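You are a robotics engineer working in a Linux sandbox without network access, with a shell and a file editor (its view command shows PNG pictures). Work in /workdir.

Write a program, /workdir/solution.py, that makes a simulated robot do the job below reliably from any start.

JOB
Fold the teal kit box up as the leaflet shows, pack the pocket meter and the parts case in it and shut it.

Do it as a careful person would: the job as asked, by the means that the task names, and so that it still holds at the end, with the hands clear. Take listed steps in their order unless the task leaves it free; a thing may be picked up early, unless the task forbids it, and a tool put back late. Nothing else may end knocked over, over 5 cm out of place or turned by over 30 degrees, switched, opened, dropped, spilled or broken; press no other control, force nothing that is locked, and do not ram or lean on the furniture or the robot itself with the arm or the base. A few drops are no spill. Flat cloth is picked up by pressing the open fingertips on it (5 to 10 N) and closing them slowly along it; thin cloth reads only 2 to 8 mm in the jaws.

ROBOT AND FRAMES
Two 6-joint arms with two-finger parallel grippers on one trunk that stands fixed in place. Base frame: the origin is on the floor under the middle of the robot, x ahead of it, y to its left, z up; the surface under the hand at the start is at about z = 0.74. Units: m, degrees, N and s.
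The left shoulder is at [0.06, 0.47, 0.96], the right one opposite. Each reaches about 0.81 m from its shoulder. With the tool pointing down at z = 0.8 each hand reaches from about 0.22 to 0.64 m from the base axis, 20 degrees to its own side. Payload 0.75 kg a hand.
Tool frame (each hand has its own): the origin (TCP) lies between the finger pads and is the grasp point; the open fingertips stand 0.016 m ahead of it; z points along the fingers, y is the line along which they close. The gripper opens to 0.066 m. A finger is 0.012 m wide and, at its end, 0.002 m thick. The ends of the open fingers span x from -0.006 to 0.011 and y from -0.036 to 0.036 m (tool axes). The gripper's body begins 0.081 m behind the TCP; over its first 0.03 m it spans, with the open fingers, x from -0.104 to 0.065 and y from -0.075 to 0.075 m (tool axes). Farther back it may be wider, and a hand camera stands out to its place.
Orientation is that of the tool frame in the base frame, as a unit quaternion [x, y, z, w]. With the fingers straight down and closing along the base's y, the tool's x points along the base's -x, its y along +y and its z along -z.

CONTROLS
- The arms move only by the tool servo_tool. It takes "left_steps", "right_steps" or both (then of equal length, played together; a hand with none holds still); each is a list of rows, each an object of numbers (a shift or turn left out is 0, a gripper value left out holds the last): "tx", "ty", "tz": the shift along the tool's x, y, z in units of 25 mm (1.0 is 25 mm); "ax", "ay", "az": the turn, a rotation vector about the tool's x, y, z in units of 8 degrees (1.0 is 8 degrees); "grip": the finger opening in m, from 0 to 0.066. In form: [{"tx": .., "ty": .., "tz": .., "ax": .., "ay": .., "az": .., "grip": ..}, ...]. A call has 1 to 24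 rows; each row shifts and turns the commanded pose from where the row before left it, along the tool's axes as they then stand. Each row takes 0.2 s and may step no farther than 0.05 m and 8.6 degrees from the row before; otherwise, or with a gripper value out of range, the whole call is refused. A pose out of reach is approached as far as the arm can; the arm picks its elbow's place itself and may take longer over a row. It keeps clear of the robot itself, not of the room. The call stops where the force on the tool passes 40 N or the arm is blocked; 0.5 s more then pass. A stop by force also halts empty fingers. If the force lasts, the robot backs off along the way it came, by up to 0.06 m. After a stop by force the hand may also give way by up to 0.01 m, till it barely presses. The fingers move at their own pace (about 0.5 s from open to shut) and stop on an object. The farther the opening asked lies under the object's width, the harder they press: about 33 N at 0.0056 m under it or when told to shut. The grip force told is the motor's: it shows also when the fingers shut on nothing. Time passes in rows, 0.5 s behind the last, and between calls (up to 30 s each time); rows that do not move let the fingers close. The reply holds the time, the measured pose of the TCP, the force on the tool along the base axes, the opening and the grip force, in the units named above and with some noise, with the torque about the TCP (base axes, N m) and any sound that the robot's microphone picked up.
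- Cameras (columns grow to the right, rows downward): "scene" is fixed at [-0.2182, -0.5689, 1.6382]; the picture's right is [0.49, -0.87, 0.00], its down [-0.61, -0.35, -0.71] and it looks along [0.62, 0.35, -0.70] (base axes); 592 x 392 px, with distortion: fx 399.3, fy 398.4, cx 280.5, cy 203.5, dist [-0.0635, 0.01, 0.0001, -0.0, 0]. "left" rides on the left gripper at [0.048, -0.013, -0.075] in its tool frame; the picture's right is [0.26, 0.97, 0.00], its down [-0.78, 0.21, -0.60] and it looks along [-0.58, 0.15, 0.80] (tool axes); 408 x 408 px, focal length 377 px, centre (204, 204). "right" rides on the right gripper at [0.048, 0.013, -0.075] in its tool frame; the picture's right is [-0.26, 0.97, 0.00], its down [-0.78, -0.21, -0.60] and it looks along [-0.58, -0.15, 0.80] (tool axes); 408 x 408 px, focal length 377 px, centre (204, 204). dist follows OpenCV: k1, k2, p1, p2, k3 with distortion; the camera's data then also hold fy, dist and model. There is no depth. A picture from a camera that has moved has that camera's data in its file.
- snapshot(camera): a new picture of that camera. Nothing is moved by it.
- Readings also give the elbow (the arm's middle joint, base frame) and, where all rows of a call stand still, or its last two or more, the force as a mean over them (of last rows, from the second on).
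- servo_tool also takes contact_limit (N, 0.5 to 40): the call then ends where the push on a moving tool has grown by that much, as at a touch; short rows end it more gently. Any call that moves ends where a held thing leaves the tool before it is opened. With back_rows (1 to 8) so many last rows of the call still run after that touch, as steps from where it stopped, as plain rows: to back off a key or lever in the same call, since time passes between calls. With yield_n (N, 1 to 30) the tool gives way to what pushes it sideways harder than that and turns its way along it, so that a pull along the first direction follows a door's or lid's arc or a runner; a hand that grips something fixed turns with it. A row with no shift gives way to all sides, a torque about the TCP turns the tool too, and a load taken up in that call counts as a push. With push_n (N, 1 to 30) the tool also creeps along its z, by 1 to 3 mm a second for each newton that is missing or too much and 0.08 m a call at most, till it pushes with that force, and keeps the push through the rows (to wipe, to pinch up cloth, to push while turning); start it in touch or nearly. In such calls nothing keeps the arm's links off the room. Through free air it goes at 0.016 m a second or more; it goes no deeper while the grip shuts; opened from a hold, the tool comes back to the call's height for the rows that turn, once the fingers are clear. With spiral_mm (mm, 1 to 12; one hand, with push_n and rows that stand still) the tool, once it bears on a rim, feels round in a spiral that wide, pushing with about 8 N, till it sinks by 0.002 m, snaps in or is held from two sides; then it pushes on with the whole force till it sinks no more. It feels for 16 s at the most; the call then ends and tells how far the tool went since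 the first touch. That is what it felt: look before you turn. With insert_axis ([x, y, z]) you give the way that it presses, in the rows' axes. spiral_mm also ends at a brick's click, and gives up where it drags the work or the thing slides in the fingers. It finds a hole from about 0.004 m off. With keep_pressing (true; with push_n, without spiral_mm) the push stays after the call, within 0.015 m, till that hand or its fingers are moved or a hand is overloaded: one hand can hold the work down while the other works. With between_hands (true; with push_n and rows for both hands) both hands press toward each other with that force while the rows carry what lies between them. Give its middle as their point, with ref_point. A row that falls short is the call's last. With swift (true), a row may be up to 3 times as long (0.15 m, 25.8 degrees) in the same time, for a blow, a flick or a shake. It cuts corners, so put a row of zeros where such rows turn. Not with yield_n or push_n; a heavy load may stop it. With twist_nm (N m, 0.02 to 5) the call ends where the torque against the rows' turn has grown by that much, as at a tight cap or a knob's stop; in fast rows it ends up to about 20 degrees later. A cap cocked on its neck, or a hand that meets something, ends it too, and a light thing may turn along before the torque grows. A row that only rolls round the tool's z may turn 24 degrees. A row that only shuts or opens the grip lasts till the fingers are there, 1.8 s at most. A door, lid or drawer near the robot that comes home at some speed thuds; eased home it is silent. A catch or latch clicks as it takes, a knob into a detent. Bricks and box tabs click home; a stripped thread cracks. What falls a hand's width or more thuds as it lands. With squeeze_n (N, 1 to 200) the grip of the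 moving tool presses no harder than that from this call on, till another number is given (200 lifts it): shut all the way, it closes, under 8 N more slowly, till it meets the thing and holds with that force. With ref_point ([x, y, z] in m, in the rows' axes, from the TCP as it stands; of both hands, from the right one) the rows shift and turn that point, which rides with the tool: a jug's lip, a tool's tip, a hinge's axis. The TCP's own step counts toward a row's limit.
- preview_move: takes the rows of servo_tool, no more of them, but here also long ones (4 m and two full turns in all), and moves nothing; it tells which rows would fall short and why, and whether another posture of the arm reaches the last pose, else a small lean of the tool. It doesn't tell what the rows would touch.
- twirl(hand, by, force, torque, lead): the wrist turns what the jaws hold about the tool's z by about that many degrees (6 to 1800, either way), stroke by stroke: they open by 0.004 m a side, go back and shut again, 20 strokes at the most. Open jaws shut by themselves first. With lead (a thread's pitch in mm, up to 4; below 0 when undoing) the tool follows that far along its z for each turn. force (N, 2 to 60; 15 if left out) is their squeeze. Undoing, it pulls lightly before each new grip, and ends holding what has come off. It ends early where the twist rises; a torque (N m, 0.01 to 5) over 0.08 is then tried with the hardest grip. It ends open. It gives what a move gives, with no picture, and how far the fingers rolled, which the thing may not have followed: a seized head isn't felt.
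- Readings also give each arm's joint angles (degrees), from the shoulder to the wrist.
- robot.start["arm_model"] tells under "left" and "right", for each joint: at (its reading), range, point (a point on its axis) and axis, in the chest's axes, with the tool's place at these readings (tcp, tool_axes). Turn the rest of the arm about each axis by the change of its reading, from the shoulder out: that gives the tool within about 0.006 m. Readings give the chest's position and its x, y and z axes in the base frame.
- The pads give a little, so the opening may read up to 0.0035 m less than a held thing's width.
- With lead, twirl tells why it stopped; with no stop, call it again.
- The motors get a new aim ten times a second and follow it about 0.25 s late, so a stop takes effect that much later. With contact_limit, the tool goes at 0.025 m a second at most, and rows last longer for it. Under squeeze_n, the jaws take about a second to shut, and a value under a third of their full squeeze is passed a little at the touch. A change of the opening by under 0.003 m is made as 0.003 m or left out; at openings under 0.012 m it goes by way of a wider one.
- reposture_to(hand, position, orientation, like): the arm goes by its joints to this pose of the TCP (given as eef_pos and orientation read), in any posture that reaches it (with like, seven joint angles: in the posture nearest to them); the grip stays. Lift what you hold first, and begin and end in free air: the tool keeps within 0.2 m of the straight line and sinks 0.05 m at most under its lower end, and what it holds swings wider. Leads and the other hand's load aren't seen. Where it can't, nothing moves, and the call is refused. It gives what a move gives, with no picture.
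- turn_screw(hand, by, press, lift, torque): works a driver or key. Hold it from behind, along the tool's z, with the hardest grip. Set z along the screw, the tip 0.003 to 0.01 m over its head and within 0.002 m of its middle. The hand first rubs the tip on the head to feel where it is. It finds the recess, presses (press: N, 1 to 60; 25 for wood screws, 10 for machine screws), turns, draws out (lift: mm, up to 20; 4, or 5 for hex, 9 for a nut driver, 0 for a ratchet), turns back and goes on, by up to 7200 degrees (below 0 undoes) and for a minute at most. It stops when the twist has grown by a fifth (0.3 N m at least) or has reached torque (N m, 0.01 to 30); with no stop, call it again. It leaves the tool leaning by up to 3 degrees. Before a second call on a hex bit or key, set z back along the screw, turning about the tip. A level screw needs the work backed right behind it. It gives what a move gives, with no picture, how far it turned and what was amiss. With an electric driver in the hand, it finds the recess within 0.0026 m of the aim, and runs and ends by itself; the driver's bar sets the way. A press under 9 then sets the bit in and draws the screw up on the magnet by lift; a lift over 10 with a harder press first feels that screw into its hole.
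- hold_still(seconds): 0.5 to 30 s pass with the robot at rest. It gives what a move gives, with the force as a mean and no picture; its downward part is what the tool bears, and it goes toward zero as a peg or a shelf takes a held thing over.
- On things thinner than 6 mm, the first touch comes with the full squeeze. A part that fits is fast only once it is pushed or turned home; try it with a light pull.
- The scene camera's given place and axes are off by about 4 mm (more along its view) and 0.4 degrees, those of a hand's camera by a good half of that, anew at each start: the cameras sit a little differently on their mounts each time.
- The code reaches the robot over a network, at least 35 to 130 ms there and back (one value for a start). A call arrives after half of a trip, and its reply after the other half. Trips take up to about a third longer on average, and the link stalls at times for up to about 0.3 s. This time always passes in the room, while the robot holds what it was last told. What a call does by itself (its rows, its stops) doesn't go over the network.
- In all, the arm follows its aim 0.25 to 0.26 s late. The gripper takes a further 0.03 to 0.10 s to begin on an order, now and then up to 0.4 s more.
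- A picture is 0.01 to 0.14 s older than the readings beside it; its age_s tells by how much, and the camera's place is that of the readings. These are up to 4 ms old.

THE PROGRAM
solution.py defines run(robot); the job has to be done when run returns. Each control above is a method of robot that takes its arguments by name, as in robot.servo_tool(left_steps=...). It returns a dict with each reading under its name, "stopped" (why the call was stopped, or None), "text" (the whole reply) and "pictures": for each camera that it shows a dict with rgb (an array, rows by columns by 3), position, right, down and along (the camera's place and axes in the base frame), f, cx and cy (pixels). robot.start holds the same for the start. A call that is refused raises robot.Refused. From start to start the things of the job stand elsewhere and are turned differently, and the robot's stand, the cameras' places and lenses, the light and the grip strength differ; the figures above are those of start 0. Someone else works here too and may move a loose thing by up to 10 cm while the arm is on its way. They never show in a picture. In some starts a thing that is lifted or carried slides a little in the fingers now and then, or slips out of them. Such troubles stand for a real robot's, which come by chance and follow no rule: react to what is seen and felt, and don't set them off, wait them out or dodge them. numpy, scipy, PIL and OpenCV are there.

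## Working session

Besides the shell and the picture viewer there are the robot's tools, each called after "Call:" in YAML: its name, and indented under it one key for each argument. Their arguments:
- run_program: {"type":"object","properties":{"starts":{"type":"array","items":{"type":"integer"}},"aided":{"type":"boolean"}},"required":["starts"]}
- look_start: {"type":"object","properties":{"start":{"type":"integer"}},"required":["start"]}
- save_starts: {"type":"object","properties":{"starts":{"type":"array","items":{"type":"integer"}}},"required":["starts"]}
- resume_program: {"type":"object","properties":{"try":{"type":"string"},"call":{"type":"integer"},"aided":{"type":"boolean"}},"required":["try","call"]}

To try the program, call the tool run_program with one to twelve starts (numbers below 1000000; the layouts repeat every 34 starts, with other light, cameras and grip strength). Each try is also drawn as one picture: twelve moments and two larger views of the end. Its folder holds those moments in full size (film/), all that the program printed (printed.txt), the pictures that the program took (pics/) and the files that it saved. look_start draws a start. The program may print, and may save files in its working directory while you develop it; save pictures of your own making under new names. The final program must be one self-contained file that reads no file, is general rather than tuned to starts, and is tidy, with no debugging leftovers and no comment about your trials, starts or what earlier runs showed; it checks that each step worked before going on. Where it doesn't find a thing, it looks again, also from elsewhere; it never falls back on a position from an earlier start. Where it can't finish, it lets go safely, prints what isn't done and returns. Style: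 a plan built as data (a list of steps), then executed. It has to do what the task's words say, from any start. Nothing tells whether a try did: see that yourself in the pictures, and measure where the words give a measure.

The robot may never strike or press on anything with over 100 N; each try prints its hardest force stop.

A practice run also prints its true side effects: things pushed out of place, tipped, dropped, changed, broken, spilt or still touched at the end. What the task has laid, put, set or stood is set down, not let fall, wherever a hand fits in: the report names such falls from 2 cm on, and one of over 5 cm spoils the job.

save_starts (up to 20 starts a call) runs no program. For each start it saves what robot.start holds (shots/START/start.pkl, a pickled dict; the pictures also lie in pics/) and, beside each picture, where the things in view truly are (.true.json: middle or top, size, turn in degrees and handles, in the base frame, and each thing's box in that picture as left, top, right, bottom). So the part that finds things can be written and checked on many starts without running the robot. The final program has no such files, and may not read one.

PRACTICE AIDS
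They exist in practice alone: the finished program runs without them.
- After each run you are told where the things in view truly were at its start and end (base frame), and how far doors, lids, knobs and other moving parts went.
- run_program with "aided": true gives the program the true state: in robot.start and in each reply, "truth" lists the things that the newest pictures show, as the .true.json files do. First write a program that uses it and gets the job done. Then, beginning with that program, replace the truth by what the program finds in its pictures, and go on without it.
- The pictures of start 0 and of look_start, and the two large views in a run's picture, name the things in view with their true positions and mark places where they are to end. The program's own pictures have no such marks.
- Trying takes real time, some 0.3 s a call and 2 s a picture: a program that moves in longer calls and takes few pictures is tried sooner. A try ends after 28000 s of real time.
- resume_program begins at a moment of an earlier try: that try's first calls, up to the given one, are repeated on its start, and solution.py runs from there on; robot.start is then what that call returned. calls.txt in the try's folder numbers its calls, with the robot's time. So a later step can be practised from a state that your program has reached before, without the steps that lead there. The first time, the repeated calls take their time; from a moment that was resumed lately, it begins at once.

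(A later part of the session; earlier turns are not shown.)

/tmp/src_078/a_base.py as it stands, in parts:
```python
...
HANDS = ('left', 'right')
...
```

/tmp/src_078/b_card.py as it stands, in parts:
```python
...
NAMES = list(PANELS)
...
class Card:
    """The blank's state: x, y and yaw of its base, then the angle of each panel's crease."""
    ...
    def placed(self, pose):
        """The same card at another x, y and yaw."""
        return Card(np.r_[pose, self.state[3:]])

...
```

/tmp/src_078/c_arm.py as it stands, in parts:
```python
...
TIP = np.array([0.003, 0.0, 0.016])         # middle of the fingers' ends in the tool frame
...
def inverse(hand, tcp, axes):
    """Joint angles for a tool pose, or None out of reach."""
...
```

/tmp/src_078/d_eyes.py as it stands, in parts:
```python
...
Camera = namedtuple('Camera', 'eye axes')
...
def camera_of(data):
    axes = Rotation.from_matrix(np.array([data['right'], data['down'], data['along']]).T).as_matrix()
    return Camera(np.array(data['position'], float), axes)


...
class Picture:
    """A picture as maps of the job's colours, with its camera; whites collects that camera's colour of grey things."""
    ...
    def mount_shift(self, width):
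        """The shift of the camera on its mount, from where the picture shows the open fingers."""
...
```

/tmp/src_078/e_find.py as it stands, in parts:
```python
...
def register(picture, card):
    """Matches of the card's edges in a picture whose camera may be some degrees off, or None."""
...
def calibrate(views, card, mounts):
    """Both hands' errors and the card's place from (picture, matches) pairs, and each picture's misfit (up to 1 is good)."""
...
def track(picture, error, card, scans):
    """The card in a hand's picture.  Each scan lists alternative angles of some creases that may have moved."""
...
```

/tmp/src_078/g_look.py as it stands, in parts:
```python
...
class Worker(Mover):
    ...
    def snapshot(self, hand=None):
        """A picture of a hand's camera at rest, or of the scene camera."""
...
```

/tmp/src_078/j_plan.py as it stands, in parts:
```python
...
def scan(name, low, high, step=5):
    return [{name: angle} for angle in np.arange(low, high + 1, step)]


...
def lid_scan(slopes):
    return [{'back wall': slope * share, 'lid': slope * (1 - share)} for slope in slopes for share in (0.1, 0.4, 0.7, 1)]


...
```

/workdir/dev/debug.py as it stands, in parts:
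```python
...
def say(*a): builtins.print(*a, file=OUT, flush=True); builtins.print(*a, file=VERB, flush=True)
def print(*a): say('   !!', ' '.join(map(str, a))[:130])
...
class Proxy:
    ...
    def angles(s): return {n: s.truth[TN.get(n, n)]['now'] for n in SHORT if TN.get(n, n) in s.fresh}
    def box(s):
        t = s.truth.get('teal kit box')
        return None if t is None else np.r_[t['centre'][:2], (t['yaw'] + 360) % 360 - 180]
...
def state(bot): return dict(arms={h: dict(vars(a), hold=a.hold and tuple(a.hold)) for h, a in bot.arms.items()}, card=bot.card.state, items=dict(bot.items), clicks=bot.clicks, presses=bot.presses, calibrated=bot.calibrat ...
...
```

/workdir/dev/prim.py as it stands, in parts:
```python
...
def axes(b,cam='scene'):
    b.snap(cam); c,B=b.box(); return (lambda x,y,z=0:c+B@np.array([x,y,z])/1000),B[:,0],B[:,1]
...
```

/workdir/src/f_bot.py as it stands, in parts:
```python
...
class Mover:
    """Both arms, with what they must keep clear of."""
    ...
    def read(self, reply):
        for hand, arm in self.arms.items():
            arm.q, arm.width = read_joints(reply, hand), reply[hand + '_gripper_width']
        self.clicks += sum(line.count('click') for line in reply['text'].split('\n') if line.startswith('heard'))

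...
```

```bash
cd /workdir; ls runs/078_start22/pics/*.png | head -22 | xargs -n1 basename | tr '\n' ' '; cat > dev/rebuild.py <<'E'
# rebuild.py RUN_startK DEVRUN_startK : calibration of a clean run from its pictures -> resume pickle
import sys,glob,json,pickle,numpy as np,cv2
exec(''.join(open(f).read() for f in sorted(glob.glob('/workdir/src/[a-j]_*.py'))))
np.set_printoptions(precision=2,suppress=True,linewidth=200)
run,dev=sys.argv[1:3]
sts=[pickle.loads(s) for s in pickle.load(open(f'/workdir/runs/{dev}/states.pkl','rb'))]
st=[s for s in sts if s['index']==28][0]; first=[s for s in sts if s['index']==1][0]
mounts={h:Camera(*m) for h,m in st['mounts'].items()}
def load(f):
    d=json.load(open(f[:-4]+'.json')); d['rgb']=cv2.imread(f)[:,:,::-1].copy(); return d
whites={h:[] for h in HANDS}
def pic(f,error=None):
    hand=f.split('_')[-1][:-4]; data=load(f); eye,axes=camera_of(data); axes=axes@mounts[hand].axes.T
    q=inverse(hand,eye-axes@(mounts[hand].eye+TIP),axes); p=Picture(data,whites[hand],hand,q,0.066); p.camera=p.placed(np.zeros(15) if error is None else error[hand]); return p
fs=[f for f in sorted(glob.glob(f'/workdir/runs/{run}/pics/*.png')) if 'scene' not in f and '/000_' not in f]
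card=Card(first['card']); views=[]; shifts={h:[] for h in HANDS}
for f in fs[:12]:
    p=pic(f); shifts[p.hand].append(p.mount_shift(0.066)); m=register(p,card)
    if m: views.append((p,m))
card,errors,mis=calibrate(views,card,{h:np.median(shifts[h],axis=0) for h in HANDS}); print(mis)
for h in HANDS:
    print(h,errors[h][:6],errors[h][6:12]*1000,errors[h][12:]); e=st['arms'][h]['error']; print(' dev',e[:6],e[6:12]*1000,e[12:])
    st['arms'][h]=dict(error=errors[h],bias=st['arms'][h]['bias'],hold=None,sure=False)
pickle.dump(st,open('/workdir/dev/resume%s.pkl'%run.split('start')[-1],'wb'))
card=Card(st['card'])
for f in fs:
    n=int(f.split('/')[-1][:3])
    if n in map(int,sys.argv[3:]):
        p=pic(f,errors); s=track(p,errors[p.hand],card,[lid_scan(range(0,70,5)),scan('far wing',-20,110),scan('near wing',-20,110),scan('flap',-30,110)]); c=s.card
        print(n,'%.2f'%s.share,c.state[:3]*(1000,1000,1),{k:round(c[k]) for k in NAMES[1:] if 'tab' not in k}); card=c
E
python3 dev/rebuild.py 078_start22 079_start22 402 411 419 428 479 482 496 514 531 549 568
```

```text
000_left.png 000_right.png 000_scene.png 006_scene.png 009_left.png 013_right.png 017_left.png 021_left.png 025_left.png 033_left.png 037_left.png 041_left.png 045_right.png 049_right.png 053_right.png 060_right.png 063_right.png 068_right.png 069_scene.png 071_right.png 073_right.png 074_scene.png [0.35 0.34 0.28 0.48 0.37 0.33 0.37 0.61 0.41 0.4  0.35]
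left [ 0.16  0.16 -0.28 -0.65 -0.98 -1.11] [-0.33  0.51  0.87  0.55 -1.63  0.68] [-0.15  0.22 -0.01]
 dev [ 0.15  0.07 -0.21 -0.66 -0.98 -1.11] [-0.33  0.48  0.41  0.53 -1.62  0.67] [-0.15  0.21 -0.01]
right [-1.01 -0.43  0.34  3.53 -0.9   1.98] [ 0.33 -0.51 -0.26 -0.31  0.93  1.06] [-0.12 -0.06  0.03]
 dev [-1.01 -0.57  0.43  3.54 -0.89  1.95] [ 0.33 -0.41 -0.78 -0.51  0.89  1.21] [-0.08 -0.06  0.03]
402 0.63 [374.98  17.9    2.63] {'front wall': 87, 'wall top': 92, 'inner wall': 90, 'back wall': 28, 'lid': 3, 'flap': 111, 'far side': 91, 'far wing': 18, 'far front ear': 89, 'far back ear': 89, 'near side': 92, 'near wing': 14, 'near front ear': 89, 'near back ear': 91}
411 0.69 [373.6   19.36   3.17] {'front wall': 87, 'wall top': 92, 'inner wall': 90, 'back wall': 29, 'lid': -4, 'flap': 55, 'far side': 91, 'far wing': 76, 'far front ear': 89, 'far back ear': 90, 'near side': 93, 'near wing': 23, 'near front ear': 89, 'near back ear': 91}
419 0.67 [375.21  20.67   3.27] {'front wall': 87, 'wall top': 92, 'inner wall': 90, 'back wall': 20, 'lid': -6, 'flap': 70, 'far side': 91, 'far wing': 74, 'far front ear': 89, 'far back ear': 90, 'near side': 93, 'near wing': 35, 'near front ear': 89, 'near back ear': 91}
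428 0.97 [374.42  20.03   3.43] {'front wall': 87, 'wall top': 92, 'inner wall': 90, 'back wall': 6, 'lid': 12, 'flap': 78, 'far side': 91, 'far wing': 89, 'far front ear': 89, 'far back ear': 90, 'near side': 93, 'near wing': 88, 'near front ear': 89, 'near back ear': 90}
479 0.88 [374.11  21.61   3.29] {'front wall': 89, 'wall top': 92, 'inner wall': 90, 'back wall': 6, 'lid': 11, 'flap': 78, 'far side': 92, 'far wing': 90, 'far front ear': 89, 'far back ear': 90, 'near side': 89, 'near wing': 84, 'near front ear': 89, 'near back ear': 90}
482 0.95 [375.06  19.05   3.3 ] {'front wall': 89, 'wall top': 92, 'inner wall': 90, 'back wall': 8, 'lid': 11, 'flap': 78, 'far side': 90, 'far wing': 90, 'far front ear': 89, 'far back ear': 90, 'near side': 92, 'near wing': 84, 'near front ear': 89, 'near back ear': 92}
496 0.90 [380.7   20.94   1.42] {'front wall': 89, 'wall top': 92, 'inner wall': 90, 'back wall': 37, 'lid': 17, 'flap': 81, 'far side': 92, 'far wing': 89, 'far front ear': 89, 'far back ear': 90, 'near side': 88, 'near wing': 80, 'near front ear': 89, 'near back ear': 90}
514 0.88 [386.16  17.4    0.1 ] {'front wall': 89, 'wall top': 92, 'inner wall': 90, 'back wall': 39, 'lid': 19, 'flap': 82, 'far side': 92, 'far wing': 88, 'far front ear': 89, 'far back ear': 89, 'near side': 87, 'near wing': 75, 'near front ear': 89, 'near back ear': 89}
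531 0.87 [391.3   14.79  -1.05] {'front wall': 89, 'wall top': 92, 'inner wall': 90, 'back wall': 40, 'lid': 19, 'flap': 83, 'far side': 92, 'far wing': 88, 'far front ear': 89, 'far back ear': 89, 'near side': 86, 'near wing': 74, 'near front ear': 89, 'near back ear': 88}
549 0.88 [398.16  11.82  -2.18] {'front wall': 90, 'wall top': 92, 'inner wall': 90, 'back wall': 40, 'lid': 21, 'flap': 81, 'far side': 92, 'far wing': 88, 'far front ear': 89, 'far back ear': 89, 'near side': 87, 'near wing': 74, 'near front ear': 89, 'near back ear': 88}
568 0.88 [402.17  10.41  -3.85] {'front wall': 90, 'wall top': 92, 'inner wall': 90, 'back wall': 39, 'lid': 21, 'flap': 81, 'far side': 92, 'far wing': 88, 'far front ear': 89, 'far back ear': 89, 'near side': 87, 'near wing': 74, 'near front ear': 89, 'near back ear': 88}
```

```bash
cd /workdir; cat > dev/hook.py <<'E'
_mrun = Mover.run
def mrun(self, hand, ways, share=0.0, **options):
    if hand == 'right' and share == 0.3 and len(ways) > 20:
        k = len(ways) - 18
        _mrun(self, hand, ways[:k], share, **options)
        for i in range(k, len(ways), 2):
            _mrun(self, hand, ways[i:i + 2], share, **options)
            self.robot.snapshot(camera='left'); self.robot.snapshot(camera='scene')
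            say('   step', i, self.robot.box(), self.robot.angles(), self.robot.last['right_contact_force'])
        raise Done
    return _mrun(self, hand, ways, share, **options)
Mover.run = mrun
E
echo "dict(hook=1)" > dev/opt.txt; ./mk
```

```text
1930 solution.py
```

Call:
resume_program:
  try: "078_start22"
  call: 426
  aided: true

```text
start 22: the program ran to its end; ended at 1483 s after 195 calls; force stops 5, the hardest at 40 N; side effects: none; picture: runs/080_start22/film.png
truly, at the start (base frame, m): teal kit box middle [0.378, -0.025, 0.741], turned 174.0 degrees; pocket meter middle [0.336, 0.341, 0.748], turned 86.0 degrees; teal kit box inside top [0.378, -0.027, 0.743], turned 174.0 degrees; parts case middle [0.464, -0.384, 0.748], turned 91.0 degrees; teal kit box right front ear middle [0.28, 0.099, 0.741], turned to -0.0 degrees (shut 90.0, open 0.0); teal kit box back wall middle [0.365, -0.135, 0.741], turned to -0.0 degrees (shut 90.0, open 0.0); teal kit box wall top middle [0.393, 0.113, 0.741], turned to -0.0 degrees (shut 90.0, open 0.0); teal kit box inner wall middle [0.396, 0.141, 0.741], turned to -0.0 degrees (shut 90.0, open 0.0); teal kit box front wall middle [0.39, 0.086, 0.741], turned to -0.0 degrees (shut 90.0, open 0.0); teal kit box right back ear middle [0.255, -0.123, 0.741], turned to 0.0 degrees (shut 90.0, open 0.0); teal kit box lid middle [0.354, -0.241, 0.741], turned to 0.0 degrees (shut 90.0, open 0.0); teal kit box right lid wing middle [0.253, -0.233, 0.741], turned to 0.0 degrees (shut 90.0, open 0.0); teal kit box right side middle [0.267, -0.013, 0.741], turned to 0.0 degrees (shut 90.0, open 0.0); teal kit box left back ear middle [0.476, -0.147, 0.741], turned to 0.0 degrees (shut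 90.0, open 0.0); teal kit box left lid wing middle [0.454, -0.255, 0.741], turned to 0.0 degrees (shut 90.0, open 0.0); teal kit box left front ear middle [0.501, 0.075, 0.741], turned to -0.0 degrees (shut 90.0, open 0.0)
truly, at the end (base frame, m): teal kit box middle [0.395, 0.014, 0.741], turned 178.0 degrees; pocket meter middle [0.392, 0.056, 0.751], turned -93.0 degrees; parts case middle [0.399, -0.019, 0.751], turned -91.0 degrees; teal kit box lid flap middle [0.387, -0.174, 0.928], turned to 80.0 degrees (shut 90.0, open 0.0); teal kit box lid middle [0.388, -0.149, 0.845], turned to 19.3 degrees (shut 90.0, open 0.0); teal kit box right lid wing middle [0.302, -0.131, 0.857], turned to 75.9 degrees (shut 90.0, open 0.0); teal kit box left lid wing middle [0.472, -0.138, 0.857], turned to 87.2 degrees (shut 90.0, open 0.0); orange pulley middle [0.401, 0.525, 0.762], turned 180.0 degrees; teal kit box wall top middle [0.398, 0.098, 0.791], turned to 86.9 degrees (shut 90.0, open 0.0); teal kit box front wall middle [0.398, 0.101, 0.766], turned to 89.4 degrees (shut 90.0, open 0.0); teal kit box inner wall middle [0.398, 0.094, 0.767], turned to 92.2 degrees (shut 90.0, open 0.0); teal kit box left back ear middle [0.451, -0.071, 0.766], turned to 90.1 degrees (shut 90.0, open 0.0); teal kit box right side middle [0.308, 0.018, 0.766], turned to 89.0 degrees (shut 90.0, open 0.0); teal kit box left side middle [0.481, 0.011, 0.766], turned to 89.1 degrees (shut 90.0, open 0.0)
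truly, parts that move: teal kit box right front ear turns from 90 (shut) to 0 (open) degrees: -0 at the start, -58.5 to 152.5 on the way, 89.6 at the end; teal kit box back wall turns from 90 (shut) to 0 (open) degrees: -0 at the start, -1.3 to 91.2 on the way, 41.1 at the end; teal kit box wall top turns from 90 (shut) to 0 (open) degrees: -0 at the start, -1.4 to 97.5 on the way, 86.9 at the end; teal kit box inner wall turns from 90 (shut) to 0 (open) degrees: -0 at the start, -1 to 109 on the way, 92.2 at the end; teal kit box front wall turns from 90 (shut) to 0 (open) degrees: -0 at the start, -3.7 to 90.6 on the way, 89.4 at the end; teal kit box right back ear turns from 90 (shut) to 0 (open) degrees: 0 at the start, -58.5 to 152.7 on the way, 91 at the end; teal kit box lid turns from 90 (shut) to 0 (open) degrees: 0 at the start, -0.5 to 41.7 on the way, 19.3 at the end; teal kit box right lid wing turns from 90 (shut) to 0 (open) degrees: 0 at the start, 0 to 145.3 on the way, 75.9 at the end
```

```bash
cd /workdir; head -50 runs/080_start22/out.txt | cut -c1-330; head -40 runs/080_start22/verb.txt | grep '^#' | cut -c1-230; ls runs/080_start22/pics | grep png | head -40 | tr '\n' ' '
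```

```text
28 #399 1204s shut the lid
   look #402 0.88 pose [374 22] 3.3 err [2.2 1.5] 0.3 fw=89 wt=92/89 iw=90 bw=5/7 lid=11/9 fl=78/80 fs=92? fwg=89? ffe=89 fbe=90? ns=89/91 nwg=85/87 nfe=89 nbe=90
   act #402
   look #406 0.98 pose [375 19] 3.3 err [2.7 -1.0] 0.3 fw=89 wt=92/89 iw=90 bw=5? lid=11/9 fl=78/80 fs=90 fwg=89/88 ffe=89 fbe=90? ns=92 nwg=85/87 nfe=89 nbe=92
   step 25 [0.372 0.018 4.   ] {'front wall': 89.4, 'wall top': 88.9, 'inner wall': 90.2, 'back wall': 79.2, 'lid': 31.9, 'flap': 80.3, 'far side': 89.1, 'far wing': 87.6, 'far back ear': 89.8, 'near side': 91.3, 'near wing': 86.7, 'near back ear': 90.6} [-9.4, -9.2, 3.1]
   step 27 [0.372 0.018 4.   ] {'front wall': 89.4, 'wall top': 88.9, 'inner wall': 90.2, 'back wall': 83.6, 'lid': 31.8, 'flap': 80.3, 'far side': 89.1, 'far wing': 87.6, 'far back ear': 89.7, 'near side': 91.3, 'near wing': 86.7, 'near back ear': 90.6} [-8.7, -10.0, 3.0]
   step 29 [0.372 0.018 4.   ] {'front wall': 89.4, 'wall top': 88.9, 'inner wall': 90.3, 'back wall': 89.3, 'lid': 30.9, 'flap': 80.3, 'far side': 89.1, 'far wing': 87.6, 'far back ear': 89.7, 'near side': 91.3, 'near wing': 86.7, 'near back ear': 90.6} [-7.0, -10.3, 3.4]
   step 31 [0.372 0.018 3.   ] {'front wall': 89.4, 'wall top': 88.8, 'inner wall': 90.3, 'back wall': 90.5, 'lid': 35.5, 'flap': 80.3, 'far side': 89.1, 'far wing': 87.6, 'far back ear': 90.0, 'near side': 91.3, 'near wing': 86.7, 'near back ear': 90.6} [-6.8, -10.2, 4.0]
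   step 33 [0.373 0.019 3.   ] {'front wall': 89.4, 'wall top': 88.8, 'inner wall': 90.4, 'back wall': 90.5, 'lid': 40.8, 'flap': 80.3, 'far side': 89.1, 'far wing': 87.6, 'far back ear': 90.1, 'near side': 91.3, 'near wing': 86.5, 'near back ear': 90.6} [-9.8, -12.9, 6.6]
   step 35 [0.378 0.023 4.   ] {'front wall': 90.5, 'wall top': 88.7, 'inner wall': 90.4, 'back wall': 90.7, 'lid': 41.0, 'flap': 80.3, 'far side': 89.1, 'far wing': 87.6, 'far back ear': 92.4, 'near side': 91.1, 'near wing': 85.4, 'near back ear': 93.2} [-9.0, -20.6, 14.3]
   step 37 [0.383 0.027 5.   ] {'front wall': 90.5, 'wall top': 88.7, 'inner wall': 90.4, 'back wall': 91.0, 'lid': 40.9, 'flap': 80.3, 'far side': 89.1, 'far wing': 87.6, 'far back ear': 101.0, 'near side': 90.3, 'near wing': 82.0, 'near back ear': 102.0} [-10.6, -24.4, 19.9]
   >> #434 stopped in row 2 (right hand): the force on the tool passed its limit at 40 N (the readings are from after the stop); the commanded pose is now the me
   !! shut the lid: the move was stopped: stopped in row 2 (right hand): the force on the tool passed its limit at 40 N (the readings ar
   look #441 0.83 pose [379 22] 2.2 err [2.7 2.3] 0.2 fw=89 wt=92/89 iw=90 bw=39 lid=20/18 fl=80 fs=92? fwg=89 ffe=89? fbe=89 ns=87/89 nwg=85/78 nfe=89? nbe=90
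   act #441
   look #444 0.98 pose [379 19] 2.3 err [3.3 -1.2] 0.3 fw=89 wt=92/89 iw=90 bw=39 lid=20/18 fl=80 fs=90 fwg=89 ffe=89? fbe=89 ns=90 nwg=85/78 nfe=89? nbe=92
   step 19 [0.377 0.018 3.   ] {'front wall': 89.4, 'wall top': 88.6, 'inner wall': 90.6, 'back wall': 82.3, 'lid': 28.3, 'flap': 80.2, 'far side': 89.1, 'far wing': 87.5, 'far back ear': 90.1, 'near side': 89.1, 'near wing': 78.3, 'near back ear': 91.0} [-9.3, -9.6, 2.9]
   step 21 [0.377 0.018 3.   ] {'front wall': 89.4, 'wall top': 88.6, 'inner wall': 90.6, 'back wall': 85.2, 'lid': 30.2, 'flap': 80.2, 'far side': 89.1, 'far wing': 87.5, 'far back ear': 90.1, 'near side': 89.1, 'near wing': 78.3, 'near back ear': 91.0} [-8.4, -10.6, 2.6]
   step 23 [0.377 0.018 3.   ] {'front wall': 89.4, 'wall top': 88.6, 'inner wall': 90.6, 'back wall': 88.7, 'lid': 32.0, 'flap': 80.2, 'far side': 89.1, 'far wing': 87.5, 'far back ear': 90.1, 'near side': 89.1, 'near wing': 78.3, 'near back ear': 90.9} [-7.2, -11.1, 3.6]
   step 25 [0.377 0.018 3.   ] {'front wall': 89.4, 'wall top': 88.6, 'inner wall': 90.6, 'back wall': 90.5, 'lid': 35.8, 'flap': 80.2, 'far side': 89.1, 'far wing': 87.5, 'far back ear': 90.1, 'near side': 89.1, 'near wing': 78.3, 'near back ear': 90.9} [-8.4, -10.9, 3.0]
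   step 27 [0.377 0.019 3.   ] {'front wall': 89.4, 'wall top': 88.5, 'inner wall': 90.6, 'back wall': 90.5, 'lid': 41.3, 'flap': 80.2, 'far side': 89.1, 'far wing': 87.5, 'far back ear': 90.1, 'near side': 89.1, 'near wing': 78.2, 'near back ear': 90.9} [-8.6, -11.2, 5.2]
   step 29 [0.382 0.022 3.   ] {'front wall': 90.5, 'wall top': 88.4, 'inner wall': 90.7, 'back wall': 90.7, 'lid': 41.6, 'flap': 80.2, 'far side': 89.1, 'far wing': 87.5, 'far back ear': 93.0, 'near side': 88.9, 'near wing': 77.5, 'near back ear': 93.3} [-8.0, -20.0, 13.8]
   step 31 [0.387 0.026 4.   ] {'front wall': 90.5, 'wall top': 88.4, 'inner wall': 90.7, 'back wall': 90.9, 'lid': 41.5, 'flap': 80.2, 'far side': 89.1, 'far wing': 87.5, 'far back ear': 99.0, 'near side': 88.9, 'near wing': 77.1, 'near back ear': 99.1} [-10.3, -26.7, 20.7]
   >> #472 stopped in row 2 (right hand): the force on the tool passed its limit at 40 N (the readings are from after the stop); the commanded pose is now the me
   !! shut the lid: the move was stopped: stopped in row 2 (right hand): the force on the tool passed its limit at 40 N (the readings ar
   look #479 0.84 pose [383 20] 1.1 err [2.2 1.2] 0.1 fw=89 wt=92/88 iw=90 bw=40 lid=20 fl=81 fs=92? fwg=88 ffe=89? fbe=89 ns=87/89 nwg=85/77 nfe=89? nbe=90
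   act #479
   look #482 0.98 pose [384 17] 1.1 err [3.0 -1.9] 0.1 fw=89 wt=92/88 iw=90 bw=40 lid=20 fl=81 fs=90 fwg=88 ffe=89? fbe=89 ns=90 nwg=85/77 nfe=89? nbe=92
   step 19 [0.381 0.015 1.   ] {'front wall': 89.4, 'wall top': 88.1, 'inner wall': 91.1, 'back wall': 81.6, 'lid': 29.1, 'flap': 80.1, 'far side': 89.1, 'far wing': 87.4, 'far back ear': 90.1, 'near side': 89.1, 'near wing': 77.3, 'near back ear': 91.0} [-8.8, -10.6, 2.3]
   step 21 [0.381 0.015 1.   ] {'front wall': 89.4, 'wall top': 88.1, 'inner wall': 91.1, 'back wall': 84.3, 'lid': 31.2, 'flap': 80.1, 'far side': 89.1, 'far wing': 87.4, 'far back ear': 90.1, 'near side': 89.1, 'near wing': 77.3, 'near back ear': 91.0} [-9.0, -9.6, 1.8]
   step 23 [0.381 0.015 1.   ] {'front wall': 89.4, 'wall top': 88.1, 'inner wall': 91.1, 'back wall': 87.4, 'lid': 33.1, 'flap': 80.1, 'far side': 89.1, 'far wing': 87.4, 'far back ear': 90.1, 'near side': 89.1, 'near wing': 77.3, 'near back ear': 90.9} [-8.4, -11.4, 3.1]
   step 25 [0.381 0.015 1.   ] {'front wall': 89.4, 'wall top': 88.1, 'inner wall': 91.1, 'back wall': 90.5, 'lid': 35.6, 'flap': 80.1, 'far side': 89.1, 'far wing': 87.4, 'far back ear': 90.1, 'near side': 89.1, 'near wing': 77.3, 'near back ear': 90.9} [-8.0, -10.3, 4.3]
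   step 27 [0.381 0.016 2.   ] {'front wall': 89.4, 'wall top': 88.1, 'inner wall': 91.1, 'back wall': 90.5, 'lid': 41.2, 'flap': 80.1, 'far side': 89.1, 'far wing': 87.4, 'far back ear': 90.1, 'near side': 89.1, 'near wing': 77.1, 'near back ear': 90.9} [-8.3, -10.9, 5.3]
   step 29 [0.387 0.02  2.   ] {'front wall': 90.5, 'wall top': 87.9, 'inner wall': 91.3, 'back wall': 90.7, 'lid': 41.6, 'flap': 80.1, 'far side': 89.1, 'far wing': 87.4, 'far back ear': 92.4, 'near side': 88.9, 'near wing': 76.6, 'near back ear': 92.7} [-9.9, -19.4, 11.8]
   step 31 [0.392 0.023 3.   ] {'front wall': 90.5, 'wall top': 87.9, 'inner wall': 91.3, 'back wall': 90.9, 'lid': 41.5, 'flap': 80.1, 'far side': 89.1, 'far wing': 87.4, 'far back ear': 98.5, 'near side': 88.8, 'near wing': 76.2, 'near back ear': 98.6} [-11.0, -25.7, 20.2]
   >> #510 stopped in row 2 (right hand): the force on the tool passed its limit at 40 N (the readings are from after the stop); the commanded pose is now the me
   !! shut the lid: the move was stopped: stopped in row 2 (right hand): the force on the tool passed its limit at 40 N (the readings ar
   look #517 0.86 pose [389 22] 0.3 err [2.0 1.6] 0.3 fw=89 wt=92/88 iw=90 bw=41 lid=21 fl=81 fs=92? fwg=88 ffe=89? fbe=89 ns=87/89 nwg=85/77 nfe=89? nbe=90
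   act #517
   look #520 0.98 pose [390 18] 0.4 err [2.9 -1.6] 0.4 fw=89 wt=92/88 iw=90 bw=41 lid=21 fl=81 fs=90 fwg=88 ffe=89? fbe=89 ns=90 nwg=85/77 nfe=89? nbe=92
   step 19 [0.387 0.016 0.   ] {'front wall': 89.4, 'wall top': 87.6, 'inner wall': 91.6, 'back wall': 81.7, 'lid': 29.4, 'flap': 80.1, 'far side': 89.1, 'far wing': 87.3, 'far back ear': 90.1, 'near side': 89.1, 'near wing': 76.6, 'near back ear': 91.0} [-7.8, -9.8, 1.6]
   step 21 [0.387 0.016 0.   ] {'front wall': 89.4, 'wall top': 87.6, 'inner wall': 91.6, 'back wall': 84.6, 'lid': 31.5, 'flap': 80.0, 'far side': 89.1, 'far wing': 87.3, 'far back ear': 90.1, 'near side': 89.1, 'near wing': 76.6, 'near back ear': 91.0} [-8.6, -10.0, 3.0]
   step 23 [0.387 0.016 1.   ] {'front wall': 89.4, 'wall top': 87.6, 'inner wall': 91.6, 'back wall': 87.3, 'lid': 33.6, 'flap': 80.0, 'far side': 89.1, 'far wing': 87.3, 'far back ear': 90.1, 'near side': 89.1, 'near wing': 76.6, 'near back ear': 90.9} [-8.6, -10.1, 3.6]
   step 25 [0.387 0.016 1.   ] {'front wall': 89.4, 'wall top': 87.6, 'inner wall': 91.6, 'back wall': 90.5, 'lid': 35.8, 'flap': 80.0, 'far side': 89.1, 'far wing': 87.3, 'far back ear': 90.1, 'near side': 89.1, 'near wing': 76.6, 'near back ear': 90.9} [-7.9, -10.1, 3.5]
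   step 27 [0.387 0.017 1.   ] {'front wall': 89.4, 'wall top': 87.5, 'inner wall': 91.6, 'back wall': 90.5, 'lid': 41.3, 'flap': 80.0, 'far side': 89.1, 'far wing': 87.3, 'far back ear': 90.1, 'near side': 89.1, 'near wing': 76.5, 'near back ear': 90.9} [-8.7, -12.4, 4.2]
   step 29 [0.393 0.021 1.   ] {'front wall': 90.5, 'wall top': 87.4, 'inner wall': 91.7, 'back wall': 90.7, 'lid': 41.6, 'flap': 80.0, 'far side': 89.1, 'far wing': 87.3, 'far back ear': 92.7, 'near side': 88.9, 'near wing': 75.9, 'near back ear': 93.0} [-8.5, -19.4, 13.6]
   step 31 [0.397 0.025 2.   ] {'front wall': 90.5, 'wall top': 87.4, 'inner wall': 91.7, 'back wall': 90.9, 'lid': 41.5, 'flap': 80.0, 'far side': 89.1, 'far wing': 87.3, 'far back ear': 98.8, 'near side': 88.8, 'near wing': 75.7, 'near back ear': 98.9} [-12.1, -24.4, 20.0]
   >> #548 stopped in row 2 (right hand): the force on the tool passed its limit at 40 N (the readings are from after the stop); the commanded pose is now the me
   !! shut the lid: the move was stopped: stopped in row 2 (right hand): the force on the tool passed its limit at 40 N (the readings ar
   look #555 0.85 pose [394 18] -1.2 err [2.6 1.3] -0.2 fw=89 wt=92/87 iw=90/92 bw=41 lid=20 fl=82/80 fs=92? fwg=88 ffe=89? fbe=89 ns=87/89 nwg=85/76 nfe=89? nbe=90
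#401 1208s view/fly r tip [-134.9 -154.5 304.6] err [-0.7 1.2 0.3] F [2 1 -7] w66.0 q [54 -1 93 13 83 28] | [0.372 0.02  3.   ] fw=89 wt=89 iw=90 bw=7 lid=9 fl=80 ffe=90 ns=91 nwg=87 nfe=90 nbe=91
#403 1212s home/fly r tip [-62.4 -349.8 179.7] err [2.2 -1.4 -0.3] F [11 6 0] w66.0 q [27 -11 127 -0 55 -19] | [0.372 0.02  3.   ] fw=89 wt=89 iw=90 bw=7 lid=9 fl=80 fwg=88 ffe=90 nwg=87 nfe=90 nbe=91
#405 1217s view/fly l tip [-33.4 109.9 191.2] err [2.2 1.6 -1.5] F [-10 7 0] w66.0 q [-30 14 109 -56 63 -22] | [0.372 0.02  3.   ] fw=89 wt=89 iw=90 lid=9 fl=80 fs=89 fwg=88 ffe=90 ns=91 nwg=87 nfe=90 nbe=91
#407 1220s approach/fly l tip [-0.0 122.1 64.3] err [-0.0 -0.9 -3.7] F [2 -0 5] w66.0 q [-31 25 122 -83 37 -50] | [0.372 0.02  3.   ] fw=89 wt=89 iw=90 lid=9 fl=80 fs=89 ffe=90 fbe=90 ns=91 nwg=87 nfe=90 nbe=91
#408 1222s move/mrun l tip [2.2 93.4 38.9] err [2.2 0.4 0.9] F [-6 8 6] w66.0 q [-34 31 117 -90 35 -46] | [0.372 0.019 3.   ] fw=89 wt=89 iw=90 bw=7 fl=80 fs=89 ffe=90 fbe=90 ns=91 nwg=87 nfe=90 nbe=91
#409 1226s approach/fly r tip [-1.3 -350.9 110.8] err [-1.3 1.5 -0.9] F [-11 2 2] w0.0 q [-2 16 124 53 59 47] | [0.372 0.019 3.   ] fw=89 wt=89 iw=90 lid=9 fl=80 fs=89 fwg=88 ffe=90 ns=91 nwg=87 nfe=90 nbe=91
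#410 1229s move/mrun r tip [-1.8 -332.0 12.2] err [-1.8 0.5 0.6] F [-9 -1 6] w0.0 q [2 33 125 67 49 29] | [0.372 0.019 3.   ] fw=89 wt=89 iw=90 lid=9 fl=80 fs=89 fwg=88 ffe=90 ns=91 nwg=87 nfe=90 nbe=91
#412 1235s tuck_lid/mrun r tip [-0.2 -63.8 177.0] err [-0.2 1.9 0.4] F [-9 -9 2] w0.0 q [42 20 101 52 40 92] | [0.372 0.018 4.   ] fw=89 wt=89 iw=90 bw=74 lid=32 fl=80 fs=89 fwg=88 ffe=90 ns=91 nwg=87 nfe=90
#412 1235s tuck_lid/mrun l tip [1.5 93.1 38.7] err [1.5 0.2 0.7] F [3 -2 -4] w66.0 q [-34 31 117 -89 35 -46] | [0.372 0.018 4.   ] fw=89 wt=89 iw=90 bw=74 lid=32 fl=80 fs=89 fwg=88 ffe=90 ns=91 nwg=87 nfe=90
#413 1236s tuck_lid/mrun r tip [-0.6 -51.3 170.1] err [-0.6 1.7 -0.0] F [-10 -9 3] w0.0 q [43 22 100 53 39 93] | [0.372 0.018 4.   ] fw=89 wt=89 iw=90 bw=79 lid=32 fl=80 fs=89 fwg=88 ffe=90 ns=91 nwg=87 nfe=90
#413 1236s tuck_lid/mrun l tip [1.4 93.2 38.8] err [1.4 0.2 0.8] F [3 -1 -2] w66.0 q [-34 31 117 -89 35 -46] | [0.372 0.018 4.   ] fw=89 wt=89 iw=90 bw=79 lid=32 fl=80 fs=89 fwg=88 ffe=90 ns=91 nwg=87 nfe=90
#416 1237s tuck_lid/mrun r tip [-0.4 -39.8 163.4] err [-0.4 1.4 0.6] F [-9 -9 3] w0.0 q [44 24 98 53 38 93] | [0.372 0.018 4.   ] fw=89 wt=89 iw=90 bw=84 lid=32 fl=80 fs=89 fwg=88 fbe=90 ns=91 nwg=87 nbe=91
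#416 1237s tuck_lid/mrun l tip [1.4 93.2 38.8] err [1.4 0.2 0.8] F [2 -1 -2] w66.0 q [-34 31 117 -89 35 -46] | [0.372 0.018 4.   ] fw=89 wt=89 iw=90 bw=84 lid=32 fl=80 fs=89 fwg=88 fbe=90 ns=91 nwg=87 nbe=91
#419 1239s tuck_lid/mrun r tip [-0.7 -28.1 153.1] err [-0.7 2.2 -1.4] F [-8 -10 3] w0.0 q [45 26 96 53 37 93] | [0.372 0.018 4.   ] fw=89 wt=89 iw=90 bw=89 lid=31 fl=80 fs=89 fwg=88 fbe=90 ns=91 nwg=87 nbe=91
#419 1239s tuck_lid/mrun l tip [1.3 93.2 38.8] err [1.3 0.2 0.8] F [2 -0 -4] w66.0 q [-34 31 118 -89 35 -46] | [0.372 0.018 4.   ] fw=89 wt=89 iw=90 bw=89 lid=31 fl=80 fs=89 fwg=88 fbe=90 ns=91 nwg=87 nbe=91
#422 1240s tuck_lid/mrun r tip [-1.1 -18.4 144.2] err [-1.1 1.4 -0.7] F [-7 -10 4] w0.0 q [47 28 95 54 36 93] | [0.372 0.018 3.   ] fw=89 wt=89 iw=90 bw=90 lid=36 fl=80 fs=89 fwg=88 fbe=90 ns=91 nwg=87 nbe=91
#422 1240s tuck_lid/mrun l tip [1.3 93.1 39.0] err [1.3 0.1 1.0] F [2 -1 -2] w66.0 q [-34 31 118 -89 35 -46] | [0.372 0.018 3.   ] fw=89 wt=89 iw=90 bw=90 lid=36 fl=80 fs=89 fwg=88 fbe=90 ns=91 nwg=87 nbe=91
#425 1241s tuck_lid/mrun r tip [-0.5 -9.9 135.6] err [-0.5 0.9 1.5] F [-11 -12 7] w0.0 q [47 30 94 55 35 93] | [0.373 0.019 3.   ] fw=89 wt=89 iw=90 bw=90 lid=41 fl=80 fs=89 fwg=88 fbe=90 ns=91 nwg=87 nbe=91
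#425 1241s tuck_lid/mrun l tip [1.7 93.3 39.0] err [1.7 0.3 1.0] F [0 0 -1] w66.0 q [-34 31 117 -89 35 -46] | [0.373 0.019 3.   ] fw=89 wt=89 iw=90 bw=90 lid=41 fl=80 fs=89 fwg=88 fbe=90 ns=91 nwg=87 nbe=91
#428 1242s tuck_lid/mrun r tip [4.9 -5.2 135.0] err [4.9 -1.4 11.7] F [-10 -20 14] w0.0 q [47 30 93 56 34 92] | [0.378 0.023 4.   ] fw=90 wt=89 iw=90 bw=91 lid=41 fl=80 fs=89 fwg=88 fbe=91 ns=91 nwg=86 nbe=92
#428 1242s tuck_lid/mrun l tip [4.9 96.0 38.6] err [4.9 3.0 0.6] F [1 4 -0] w66.0 q [-34 31 117 -89 35 -46] | [0.378 0.023 4.   ] fw=90 wt=89 iw=90 bw=91 lid=41 fl=80 fs=89 fwg=88 fbe=91 ns=91 nwg=86 nbe=92
#431 1244s tuck_lid/mrun r tip [10.9 -0.9 135.0] err [10.9 -1.9 21.0] F [-12 -24 20] w0.0 q [47 31 92 57 33 90] | [0.383 0.027 5.   ] fw=90 wt=89 iw=90 bw=91 lid=41 fl=80 fs=89 fwg=88 fbe=99 ns=90 nwg=83 nbe=100
#431 1244s tuck_lid/mrun l tip [6.8 99.8 37.6] err [6.8 6.8 -0.4] F [5 7 0] w66.0 q [-33 31 118 -89 35 -47] | [0.383 0.027 5.   ] fw=90 wt=89 iw=90 bw=91 lid=41 fl=80 fs=89 fwg=88 fbe=99 ns=90 nwg=83 nbe=100
#434 1245s tuck_lid/mrun r tip [15.7 1.0 134.7] err [15.7 -3.8 30.1] F [3 1 0] w0.0 q [47 32 92 59 33 89] | [0.387 0.029 5.   ] fw=90 wt=89 iw=90 bw=91 lid=41 fl=80 fs=89 fwg=88 fbe=109 ns=89 nwg=78 nbe=108
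#434 1245s tuck_lid/mrun l tip [8.8 101.5 37.6] err [8.8 8.5 -0.5] F [0 2 2] w66.0 q [-33 31 118 -89 35 -46] | [0.387 0.029 5.   ] fw=90 wt=89 iw=90 bw=91 lid=41 fl=80 fs=89 fwg=88 fbe=109 ns=89 nwg=78 nbe=108
#435 1248s withdraw/mrun r tip [10.3 -19.0 172.6] err [-2.3 1.8 -2.3] F [-1 -1 -8] w15.0 q [46 25 94 53 36 94] | [0.379 0.021 4.   ] fw=89 wt=89 iw=90 bw=89 lid=30 fl=80 fs=89 fwg=88 fbe=90 ns=89 nwg=78 nbe=91
#436 1251s withdraw/mrun l tip [-0.9 116.7 107.3] err [-1.0 0.6 -2.7] F [-1 0 -8] w66.0 q [-31 19 121 -74 38 -63] | [0.379 0.02  4.   ] fw=89 wt=89 iw=90 bw=88 lid=30 fl=80 fs=89 fwg=88 fbe=90 ns=89 nwg=78 nbe=91
479_right.png 482_right.png 486_left.png 495_left.png 496_scene.png 498_left.png 499_scene.png 501_left.png 502_scene.png 504_left.png 505_scene.png 507_left.png 508_scene.png 510_left.png 511_scene.png 513_left.png 514_scene.png 522_right.png 525_left.png 533_left.png 534_scene.png 536_left.png 537_scene.png 539_left.png 540_scene.png 542_left.png 543_scene.png 545_left.png 546_scene.png 548_left.png 549_scene.png 551_left.png 552_scene.png 560_right.png 563_left.png 571_left.png 572_scene.png 574_left.png 575_scene.png 577_left.png 
```

```bash
cd /workdir; cat > dev/an9.py <<'E'
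import glob,pickle,sys,re,numpy as np
rows=[]
for d in sorted(glob.glob('/workdir/runs/0[67]?_start*')):
    try: sts=[pickle.loads(s) for s in pickle.load(open(d+'/states.pkl','rb'))]
    except Exception: continue
    st=[s for s in sts if s['index']==28 and s['what']=='act']
    if not st or not st[0]['truth'] or sts[0]['index']>0: continue
    t=st[0]['truth']; g=lambda n: t.get(n,{}).get('now',np.nan)
    acts=lambda i: sum(s['index']==i and s['what']=='act' for s in sts)
    v=[g('right side'),g('right lid wing'),g('left side'),g('left lid wing')]
    gap=lambda s,w: 1.5-48.9*np.sin(np.radians(s-90))+19*np.sin(np.radians(w-90))
    print(d[-11:].lstrip('/s'),'near %.1f %.1f gap %.1f far %.1f %.1f gap %.1f'%(v[0],v[1],gap(*v[:2]),v[2],v[3],gap(*v[2:])),'acts',acts(9),acts(12),acts(23),acts(24),acts(28))
E
python3 dev/an9.py | tail -70; for k in 22 56 90; do grep -A4 '^\(9\|12\) #' runs/079_start$k/out.txt | cut -c1-140; done
```

```text
060_start13 near 89.1 87.9 gap 1.6 far 89.1 85.5 gap 0.8 acts 1 1 1 1 5
060_start14 near 89.4 87.8 gap 1.3 far 89.2 86.3 gap 1.0 acts 1 1 1 1 1
060_start5 near 89.1 86.6 gap 1.1 far 89.1 87.2 gap 1.3 acts 1 1 1 1 1
066_start15 near 89.3 86.3 gap 0.9 far 89.2 86.4 gap 1.0 acts 1 1 1 1 1
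066_start16 near 89.5 88.0 gap 1.3 far 89.4 87.8 gap 1.3 acts 1 1 1 1 2
066_start17 near 89.6 88.3 gap 1.3 far 89.8 87.5 gap 0.8 acts 1 1 1 1 2
066_start18 near 89.1 86.8 gap 1.2 far 89.1 86.4 gap 1.1 acts 1 1 1 1 1
066_start19 near 89.2 87.3 gap 1.3 far 89.2 86.8 gap 1.1 acts 1 1 1 1 1
066_start42 near 89.1 87.3 gap 1.4 far 89.6 86.7 gap 0.7 acts 1 1 1 1 2
066_start43 near 89.1 87.7 gap 1.5 far 89.2 87.8 gap 1.5 acts 1 1 1 1 1
066_start44 near 89.5 87.9 gap 1.2 far 89.3 85.5 gap 0.6 acts 1 1 1 1 1
068_start34 near 89.1 86.6 gap 1.1 far 89.1 87.7 gap 1.5 acts 1 1 1 1 1
068_start35 near 89.1 87.2 gap 1.3 far 89.1 87.8 gap 1.5 acts 1 1 1 1 1
068_start36 near 89.2 87.8 gap 1.5 far 89.2 88.0 gap 1.5 acts 1 1 1 1 5
068_start37 near 89.6 87.6 gap 1.0 far 89.6 87.1 gap 0.9 acts 1 1 1 1 2
068_start38 near 89.4 86.8 gap 1.0 far 89.2 86.5 gap 1.0 acts 1 1 1 1 2
068_start40 near 89.1 87.3 gap 1.4 far 89.3 87.7 gap 1.3 acts 1 1 1 1 4
068_start41 near 89.2 88.7 gap 1.8 far 89.2 86.2 gap 0.9 acts 1 1 1 1 3
068_start45 near 89.5 87.7 gap 1.2 far 89.7 88.2 gap 1.2 acts 1 1 1 1 2
068_start46 near 89.5 88.2 gap 1.3 far 89.3 88.0 gap 1.4 acts 1 1 1 1 2
068_start51 near 89.1 86.9 gap 1.2 far 89.1 87.9 gap 1.6 acts 1 1 1 1 2
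068_start76 near 89.1 87.9 gap 1.6 far 89.4 86.5 gap 0.9 acts 1 1 1 1 1
075_start68 near 89.4 86.5 gap 0.9 far 89.5 85.2 gap 0.3 acts 1 1 1 1 1
075_start69 near 89.1 88.0 gap 1.6 far 89.1 87.3 gap 1.4 acts 1 1 1 1 1
075_start81 near 89.1 87.6 gap 1.5 far 89.6 87.4 gap 1.0 acts 1 1 1 1 1
075_start87 near 89.6 87.0 gap 0.8 far 89.5 86.4 gap 0.7 acts 1 1 1 1 1
076_start39 near 89.1 86.6 gap 1.1 far 89.1 87.1 gap 1.3 acts 1 1 1 1 1
076_start47 near 89.6 86.6 gap 0.7 far 89.5 85.3 gap 0.4 acts 1 1 1 1 1
076_start48 near 89.1 86.5 gap 1.1 far 89.1 85.8 gap 0.9 acts 1 1 1 1 1
076_start49 near 89.5 88.0 gap 1.3 far 89.4 88.3 gap 1.4 acts 1 1 1 1 1
076_start52 near 89.7 87.9 gap 1.1 far 89.3 86.6 gap 1.0 acts 1 1 1 1 1
076_start53 near 89.5 87.3 gap 1.0 far 89.2 86.2 gap 0.9 acts 1 1 1 1 1
076_start70 near 89.2 87.3 gap 1.3 far 89.2 86.8 gap 1.1 acts 1 1 1 1 1
076_start74 near 89.5 86.7 gap 0.8 far 89.5 87.5 gap 1.1 acts 1 1 1 1 1
076_start75 near 89.4 87.6 gap 1.2 far 89.3 87.3 gap 1.2 acts 1 1 1 1 1
076_start78 near 89.9 87.6 gap 0.8 far 89.5 85.1 gap 0.3 acts 2 1 1 1 1
076_start79 near 89.4 86.8 gap 1.0 far 89.7 84.9 gap 0.1 acts 1 1 1 1 1
076_start80 near 89.1 87.5 gap 1.4 far 89.4 86.3 gap 0.8 acts 1 1 1 1 1
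079_start22 near 89.2 88.1 gap 1.6 far 89.6 87.1 gap 0.9 acts 1 1 1 1 1
079_start25 near 89.5 87.3 gap 1.0 far 89.5 86.1 gap 0.6 acts 1 1 1 1 1
079_start28 near 89.6 87.2 gap 0.9 far 89.4 87.1 gap 1.1 acts 1 1 1 1 1
079_start56 near 89.7 85.8 gap 0.4 far 89.5 85.9 gap 0.6 acts 1 1 1 1 1
079_start90 near 89.4 87.7 gap 1.2 far 89.4 86.5 gap 0.9 acts 1 1 1 1 1
9 #132 319s raise the near side
   act #132
   look #140 0.95 pose [399 94] -2.0 err [5.0 1.9] 0.0 ns=85/87 nfe=-10 nbe=1/-11
10 #140 369s slide the blank within reach
   look #142 0.91 pose [397 92] -2.1 err [3.4 0.4] -0.1 ns=88 nfe=-11 nbe=1/-11
--
12 #172 453s raise the far side
   act #172
   look #181 0.97 pose [350 101] 1.3 err [0.6 1.1] -0.7 fs=86/88 ffe=-15 fbe=0/-15 ns=88/86 nfe=-15/-11 nbe=1/-11
13 #181 506s slide the blank within reach
   look #183 0.94 pose [351 101] 1.5 err [1.9 1.2] -0.5 fs=89 ffe=-16 fbe=0/-15 ns=88/86 nfe=-15/-11 nbe=1/-11
9 #123 288s raise the near side
   act #123
   look #131 0.95 pose [400 94] -1.6 err [3.9 2.3] 0.4 ns=86 nfe=-13 nbe=-12
10 #131 338s slide the blank within reach
   look #133 0.96 pose [398 93] -1.8 err [2.5 0.9] 0.2 ns=89 nfe=-14 nbe=-12
--
12 #171 438s raise the far side
   act #171
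   look #180 0.98 pose [351 100] 1.4 err [0.6 1.6] -0.6 fs=86 ffe=-11 fbe=0/-11 ns=90/87 nfe=-16/-13 nbe=-12
13 #180 492s slide the blank within reach
   look #182 0.95 pose [352 99] 1.6 err [1.5 1.3] -0.4 fs=88 ffe=-12 fbe=0/-11 ns=89 nfe=-16/-13 nbe=-12
9 #124 305s raise the near side
   act #124
   look #132 0.97 pose [398 93] -1.6 err [2.8 1.0] -0.6 ns=86 nfe=-12 nbe=1/-13
10 #132 354s slide the blank within reach
   look #134 0.92 pose [397 92] -1.6 err [1.6 -0.3] -0.6 ns=88 nfe=-13 nbe=1/-13
--
12 #172 456s raise the far side
   act #172
   look #181 0.98 pose [350 99] 1.9 err [0.9 -0.5] -0.1 fs=86 ffe=-13 fbe=0/-13 ns=90/87 nfe=-16/-13 nbe=1/-13
13 #181 509s slide the blank within reach
   look #183 0.94 pose [350 99] 2.0 err [1.2 -0.1] -0.0 fs=88 ffe=-13 fbe=0/-13 ns=88 nfe=-16/-13 nbe=1/-13
```

```bash
cd /workdir; grep 'fold_wing' runs/079_start22/verb.txt runs/079_start56/verb.txt | cut -d: -f2 | cut -c1-220; ./mont -c 4 -s 1 078_start22 'pics/1[2-9]?_*.png' 'pics/2[0-3]?_*.png'
```

```text
#331 926s fold_wing/bend r tip [110.8 -222.2 106.9] err [-1.2 2.1 -1.7] F [-4 3 -0] w1.8 q [13 44 77 47 82 162] | [0.373 0.014 0.   ] fw=89 wt=90 iw=89 bw=30 lid=11 fs=90 ffe=90 fbe=90 ns=89 nfe=90 nbe=91
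#332 932s fold_wing/bend r tip [55.7 -216.1 115.8] err [0.2 -0.9 -3.3] F [14 7 -9] w2.5 q [25 15 122 70 27 -3] | [0.373 0.014 0.   ] fw=89 wt=90 iw=89 bw=31 lid=6 fl=-17 fs=90 fwg=145 ffe=90 fbe=90 ns=89 nfe=90 nbe=91
#334 951s fold_wing/bend r tip [78.0 -234.6 181.1] err [0.2 -2.9 2.1] F [-1 0 -8] w29.7 q [21 16 98 28 58 89] | [0.372 0.013 0.   ] fw=89 wt=90 iw=89 bw=31 lid=7 fl=-6 fs=90 fwg=87 ffe=90 fbe=90 ns=89 nfe=90 nbe=91
#339 963s fold_wing/bend r tip [-112.8 -227.4 104.5] err [-0.8 -0.1 -0.6] F [0 -1 -2] w1.8 q [39 2 160 140 39 -93] | [0.372 0.013 0.   ] fw=89 wt=90 iw=89 lid=8 fl=-6 fs=90 ffe=90 fbe=90 ns=89 nfe=90 nbe=91
#340 968s fold_wing/bend r tip [-57.2 -220.6 114.3] err [-1.7 -1.5 -1.3] F [-10 -6 4] w2.2 q [23 17 121 50 61 126] | [0.372 0.014 0.   ] fw=89 wt=90 iw=89 lid=8 fl=-19 fs=90 ffe=90 fbe=90 ns=89 nwg=146 nfe=90 nbe=91
#342 988s fold_wing/bend r tip [-78.5 -237.7 175.9] err [-0.7 0.4 1.2] F [-1 1 -9] w29.7 q [29 -6 130 36 50 96] | [0.373 0.014 0.   ] fw=89 wt=90 iw=89 bw=31 fl=-7 fs=90 ffe=90 fbe=89 ns=89 nwg=88 nfe=90 nbe=91
#319 894s fold_wing/bend r tip [110.4 -226.0 105.7] err [-1.6 -0.0 -1.4] F [-4 -1 0] w2.1 q [13 45 77 49 82 160] | [0.372 0.019 1.   ] fw=89 wt=90 iw=89 lid=7 fs=90 ffe=90 fbe=90 ns=90 nfe=90 nbe=90
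#320 899s fold_wing/bend r tip [58.1 -220.2 115.9] err [2.6 -3.0 -1.9] F [9 3 -2] w3.2 q [25 16 123 76 28 -10] | [0.371 0.018 0.   ] fw=89 wt=90 iw=89 fl=-16 fs=90 fwg=143 ffe=90 fbe=90 ns=90 nfe=90 nbe=90
#322 919s fold_wing/bend r tip [76.5 -236.9 178.5] err [-1.2 -1.3 1.3] F [-1 0 -8] w30.0 q [21 16 100 32 57 86] | [0.371 0.019 0.   ] fw=89 wt=90 iw=89 bw=34 fl=-5 fs=90 fwg=86 ffe=90 fbe=90 ns=90 nfe=90 nbe=90
#327 930s fold_wing/bend r tip [-112.3 -225.6 104.8] err [-0.3 1.6 -1.0] F [3 2 1] w2.1 q [40 4 159 141 41 -94] | [0.371 0.019 0.   ] fw=89 wt=90 iw=89 lid=5 fl=-5 fs=90 ffe=90 fbe=90 ns=90 nfe=90 nbe=90
#328 936s fold_wing/bend r tip [-56.5 -219.5 115.4] err [-1.0 -0.5 -1.0] F [-10 -1 -1] w3.0 q [24 17 120 51 61 125] | [0.371 0.018 0.   ] fw=89 wt=90 iw=89 fl=-14 fs=90 ffe=90 fbe=90 ns=90 nwg=143 nfe=90 nbe=90
#330 955s fold_wing/bend r tip [-76.4 -238.5 176.9] err [1.4 0.5 1.7] F [-0 1 -8] w30.0 q [30 -6 130 38 48 95] | [0.371 0.018 1.   ] fw=89 wt=90 iw=89 bw=34 fl=-5 fs=90 ffe=90 fbe=90 ns=90 nwg=86 nfe=90 nbe=90
20 (2040, 1632, 3)
```

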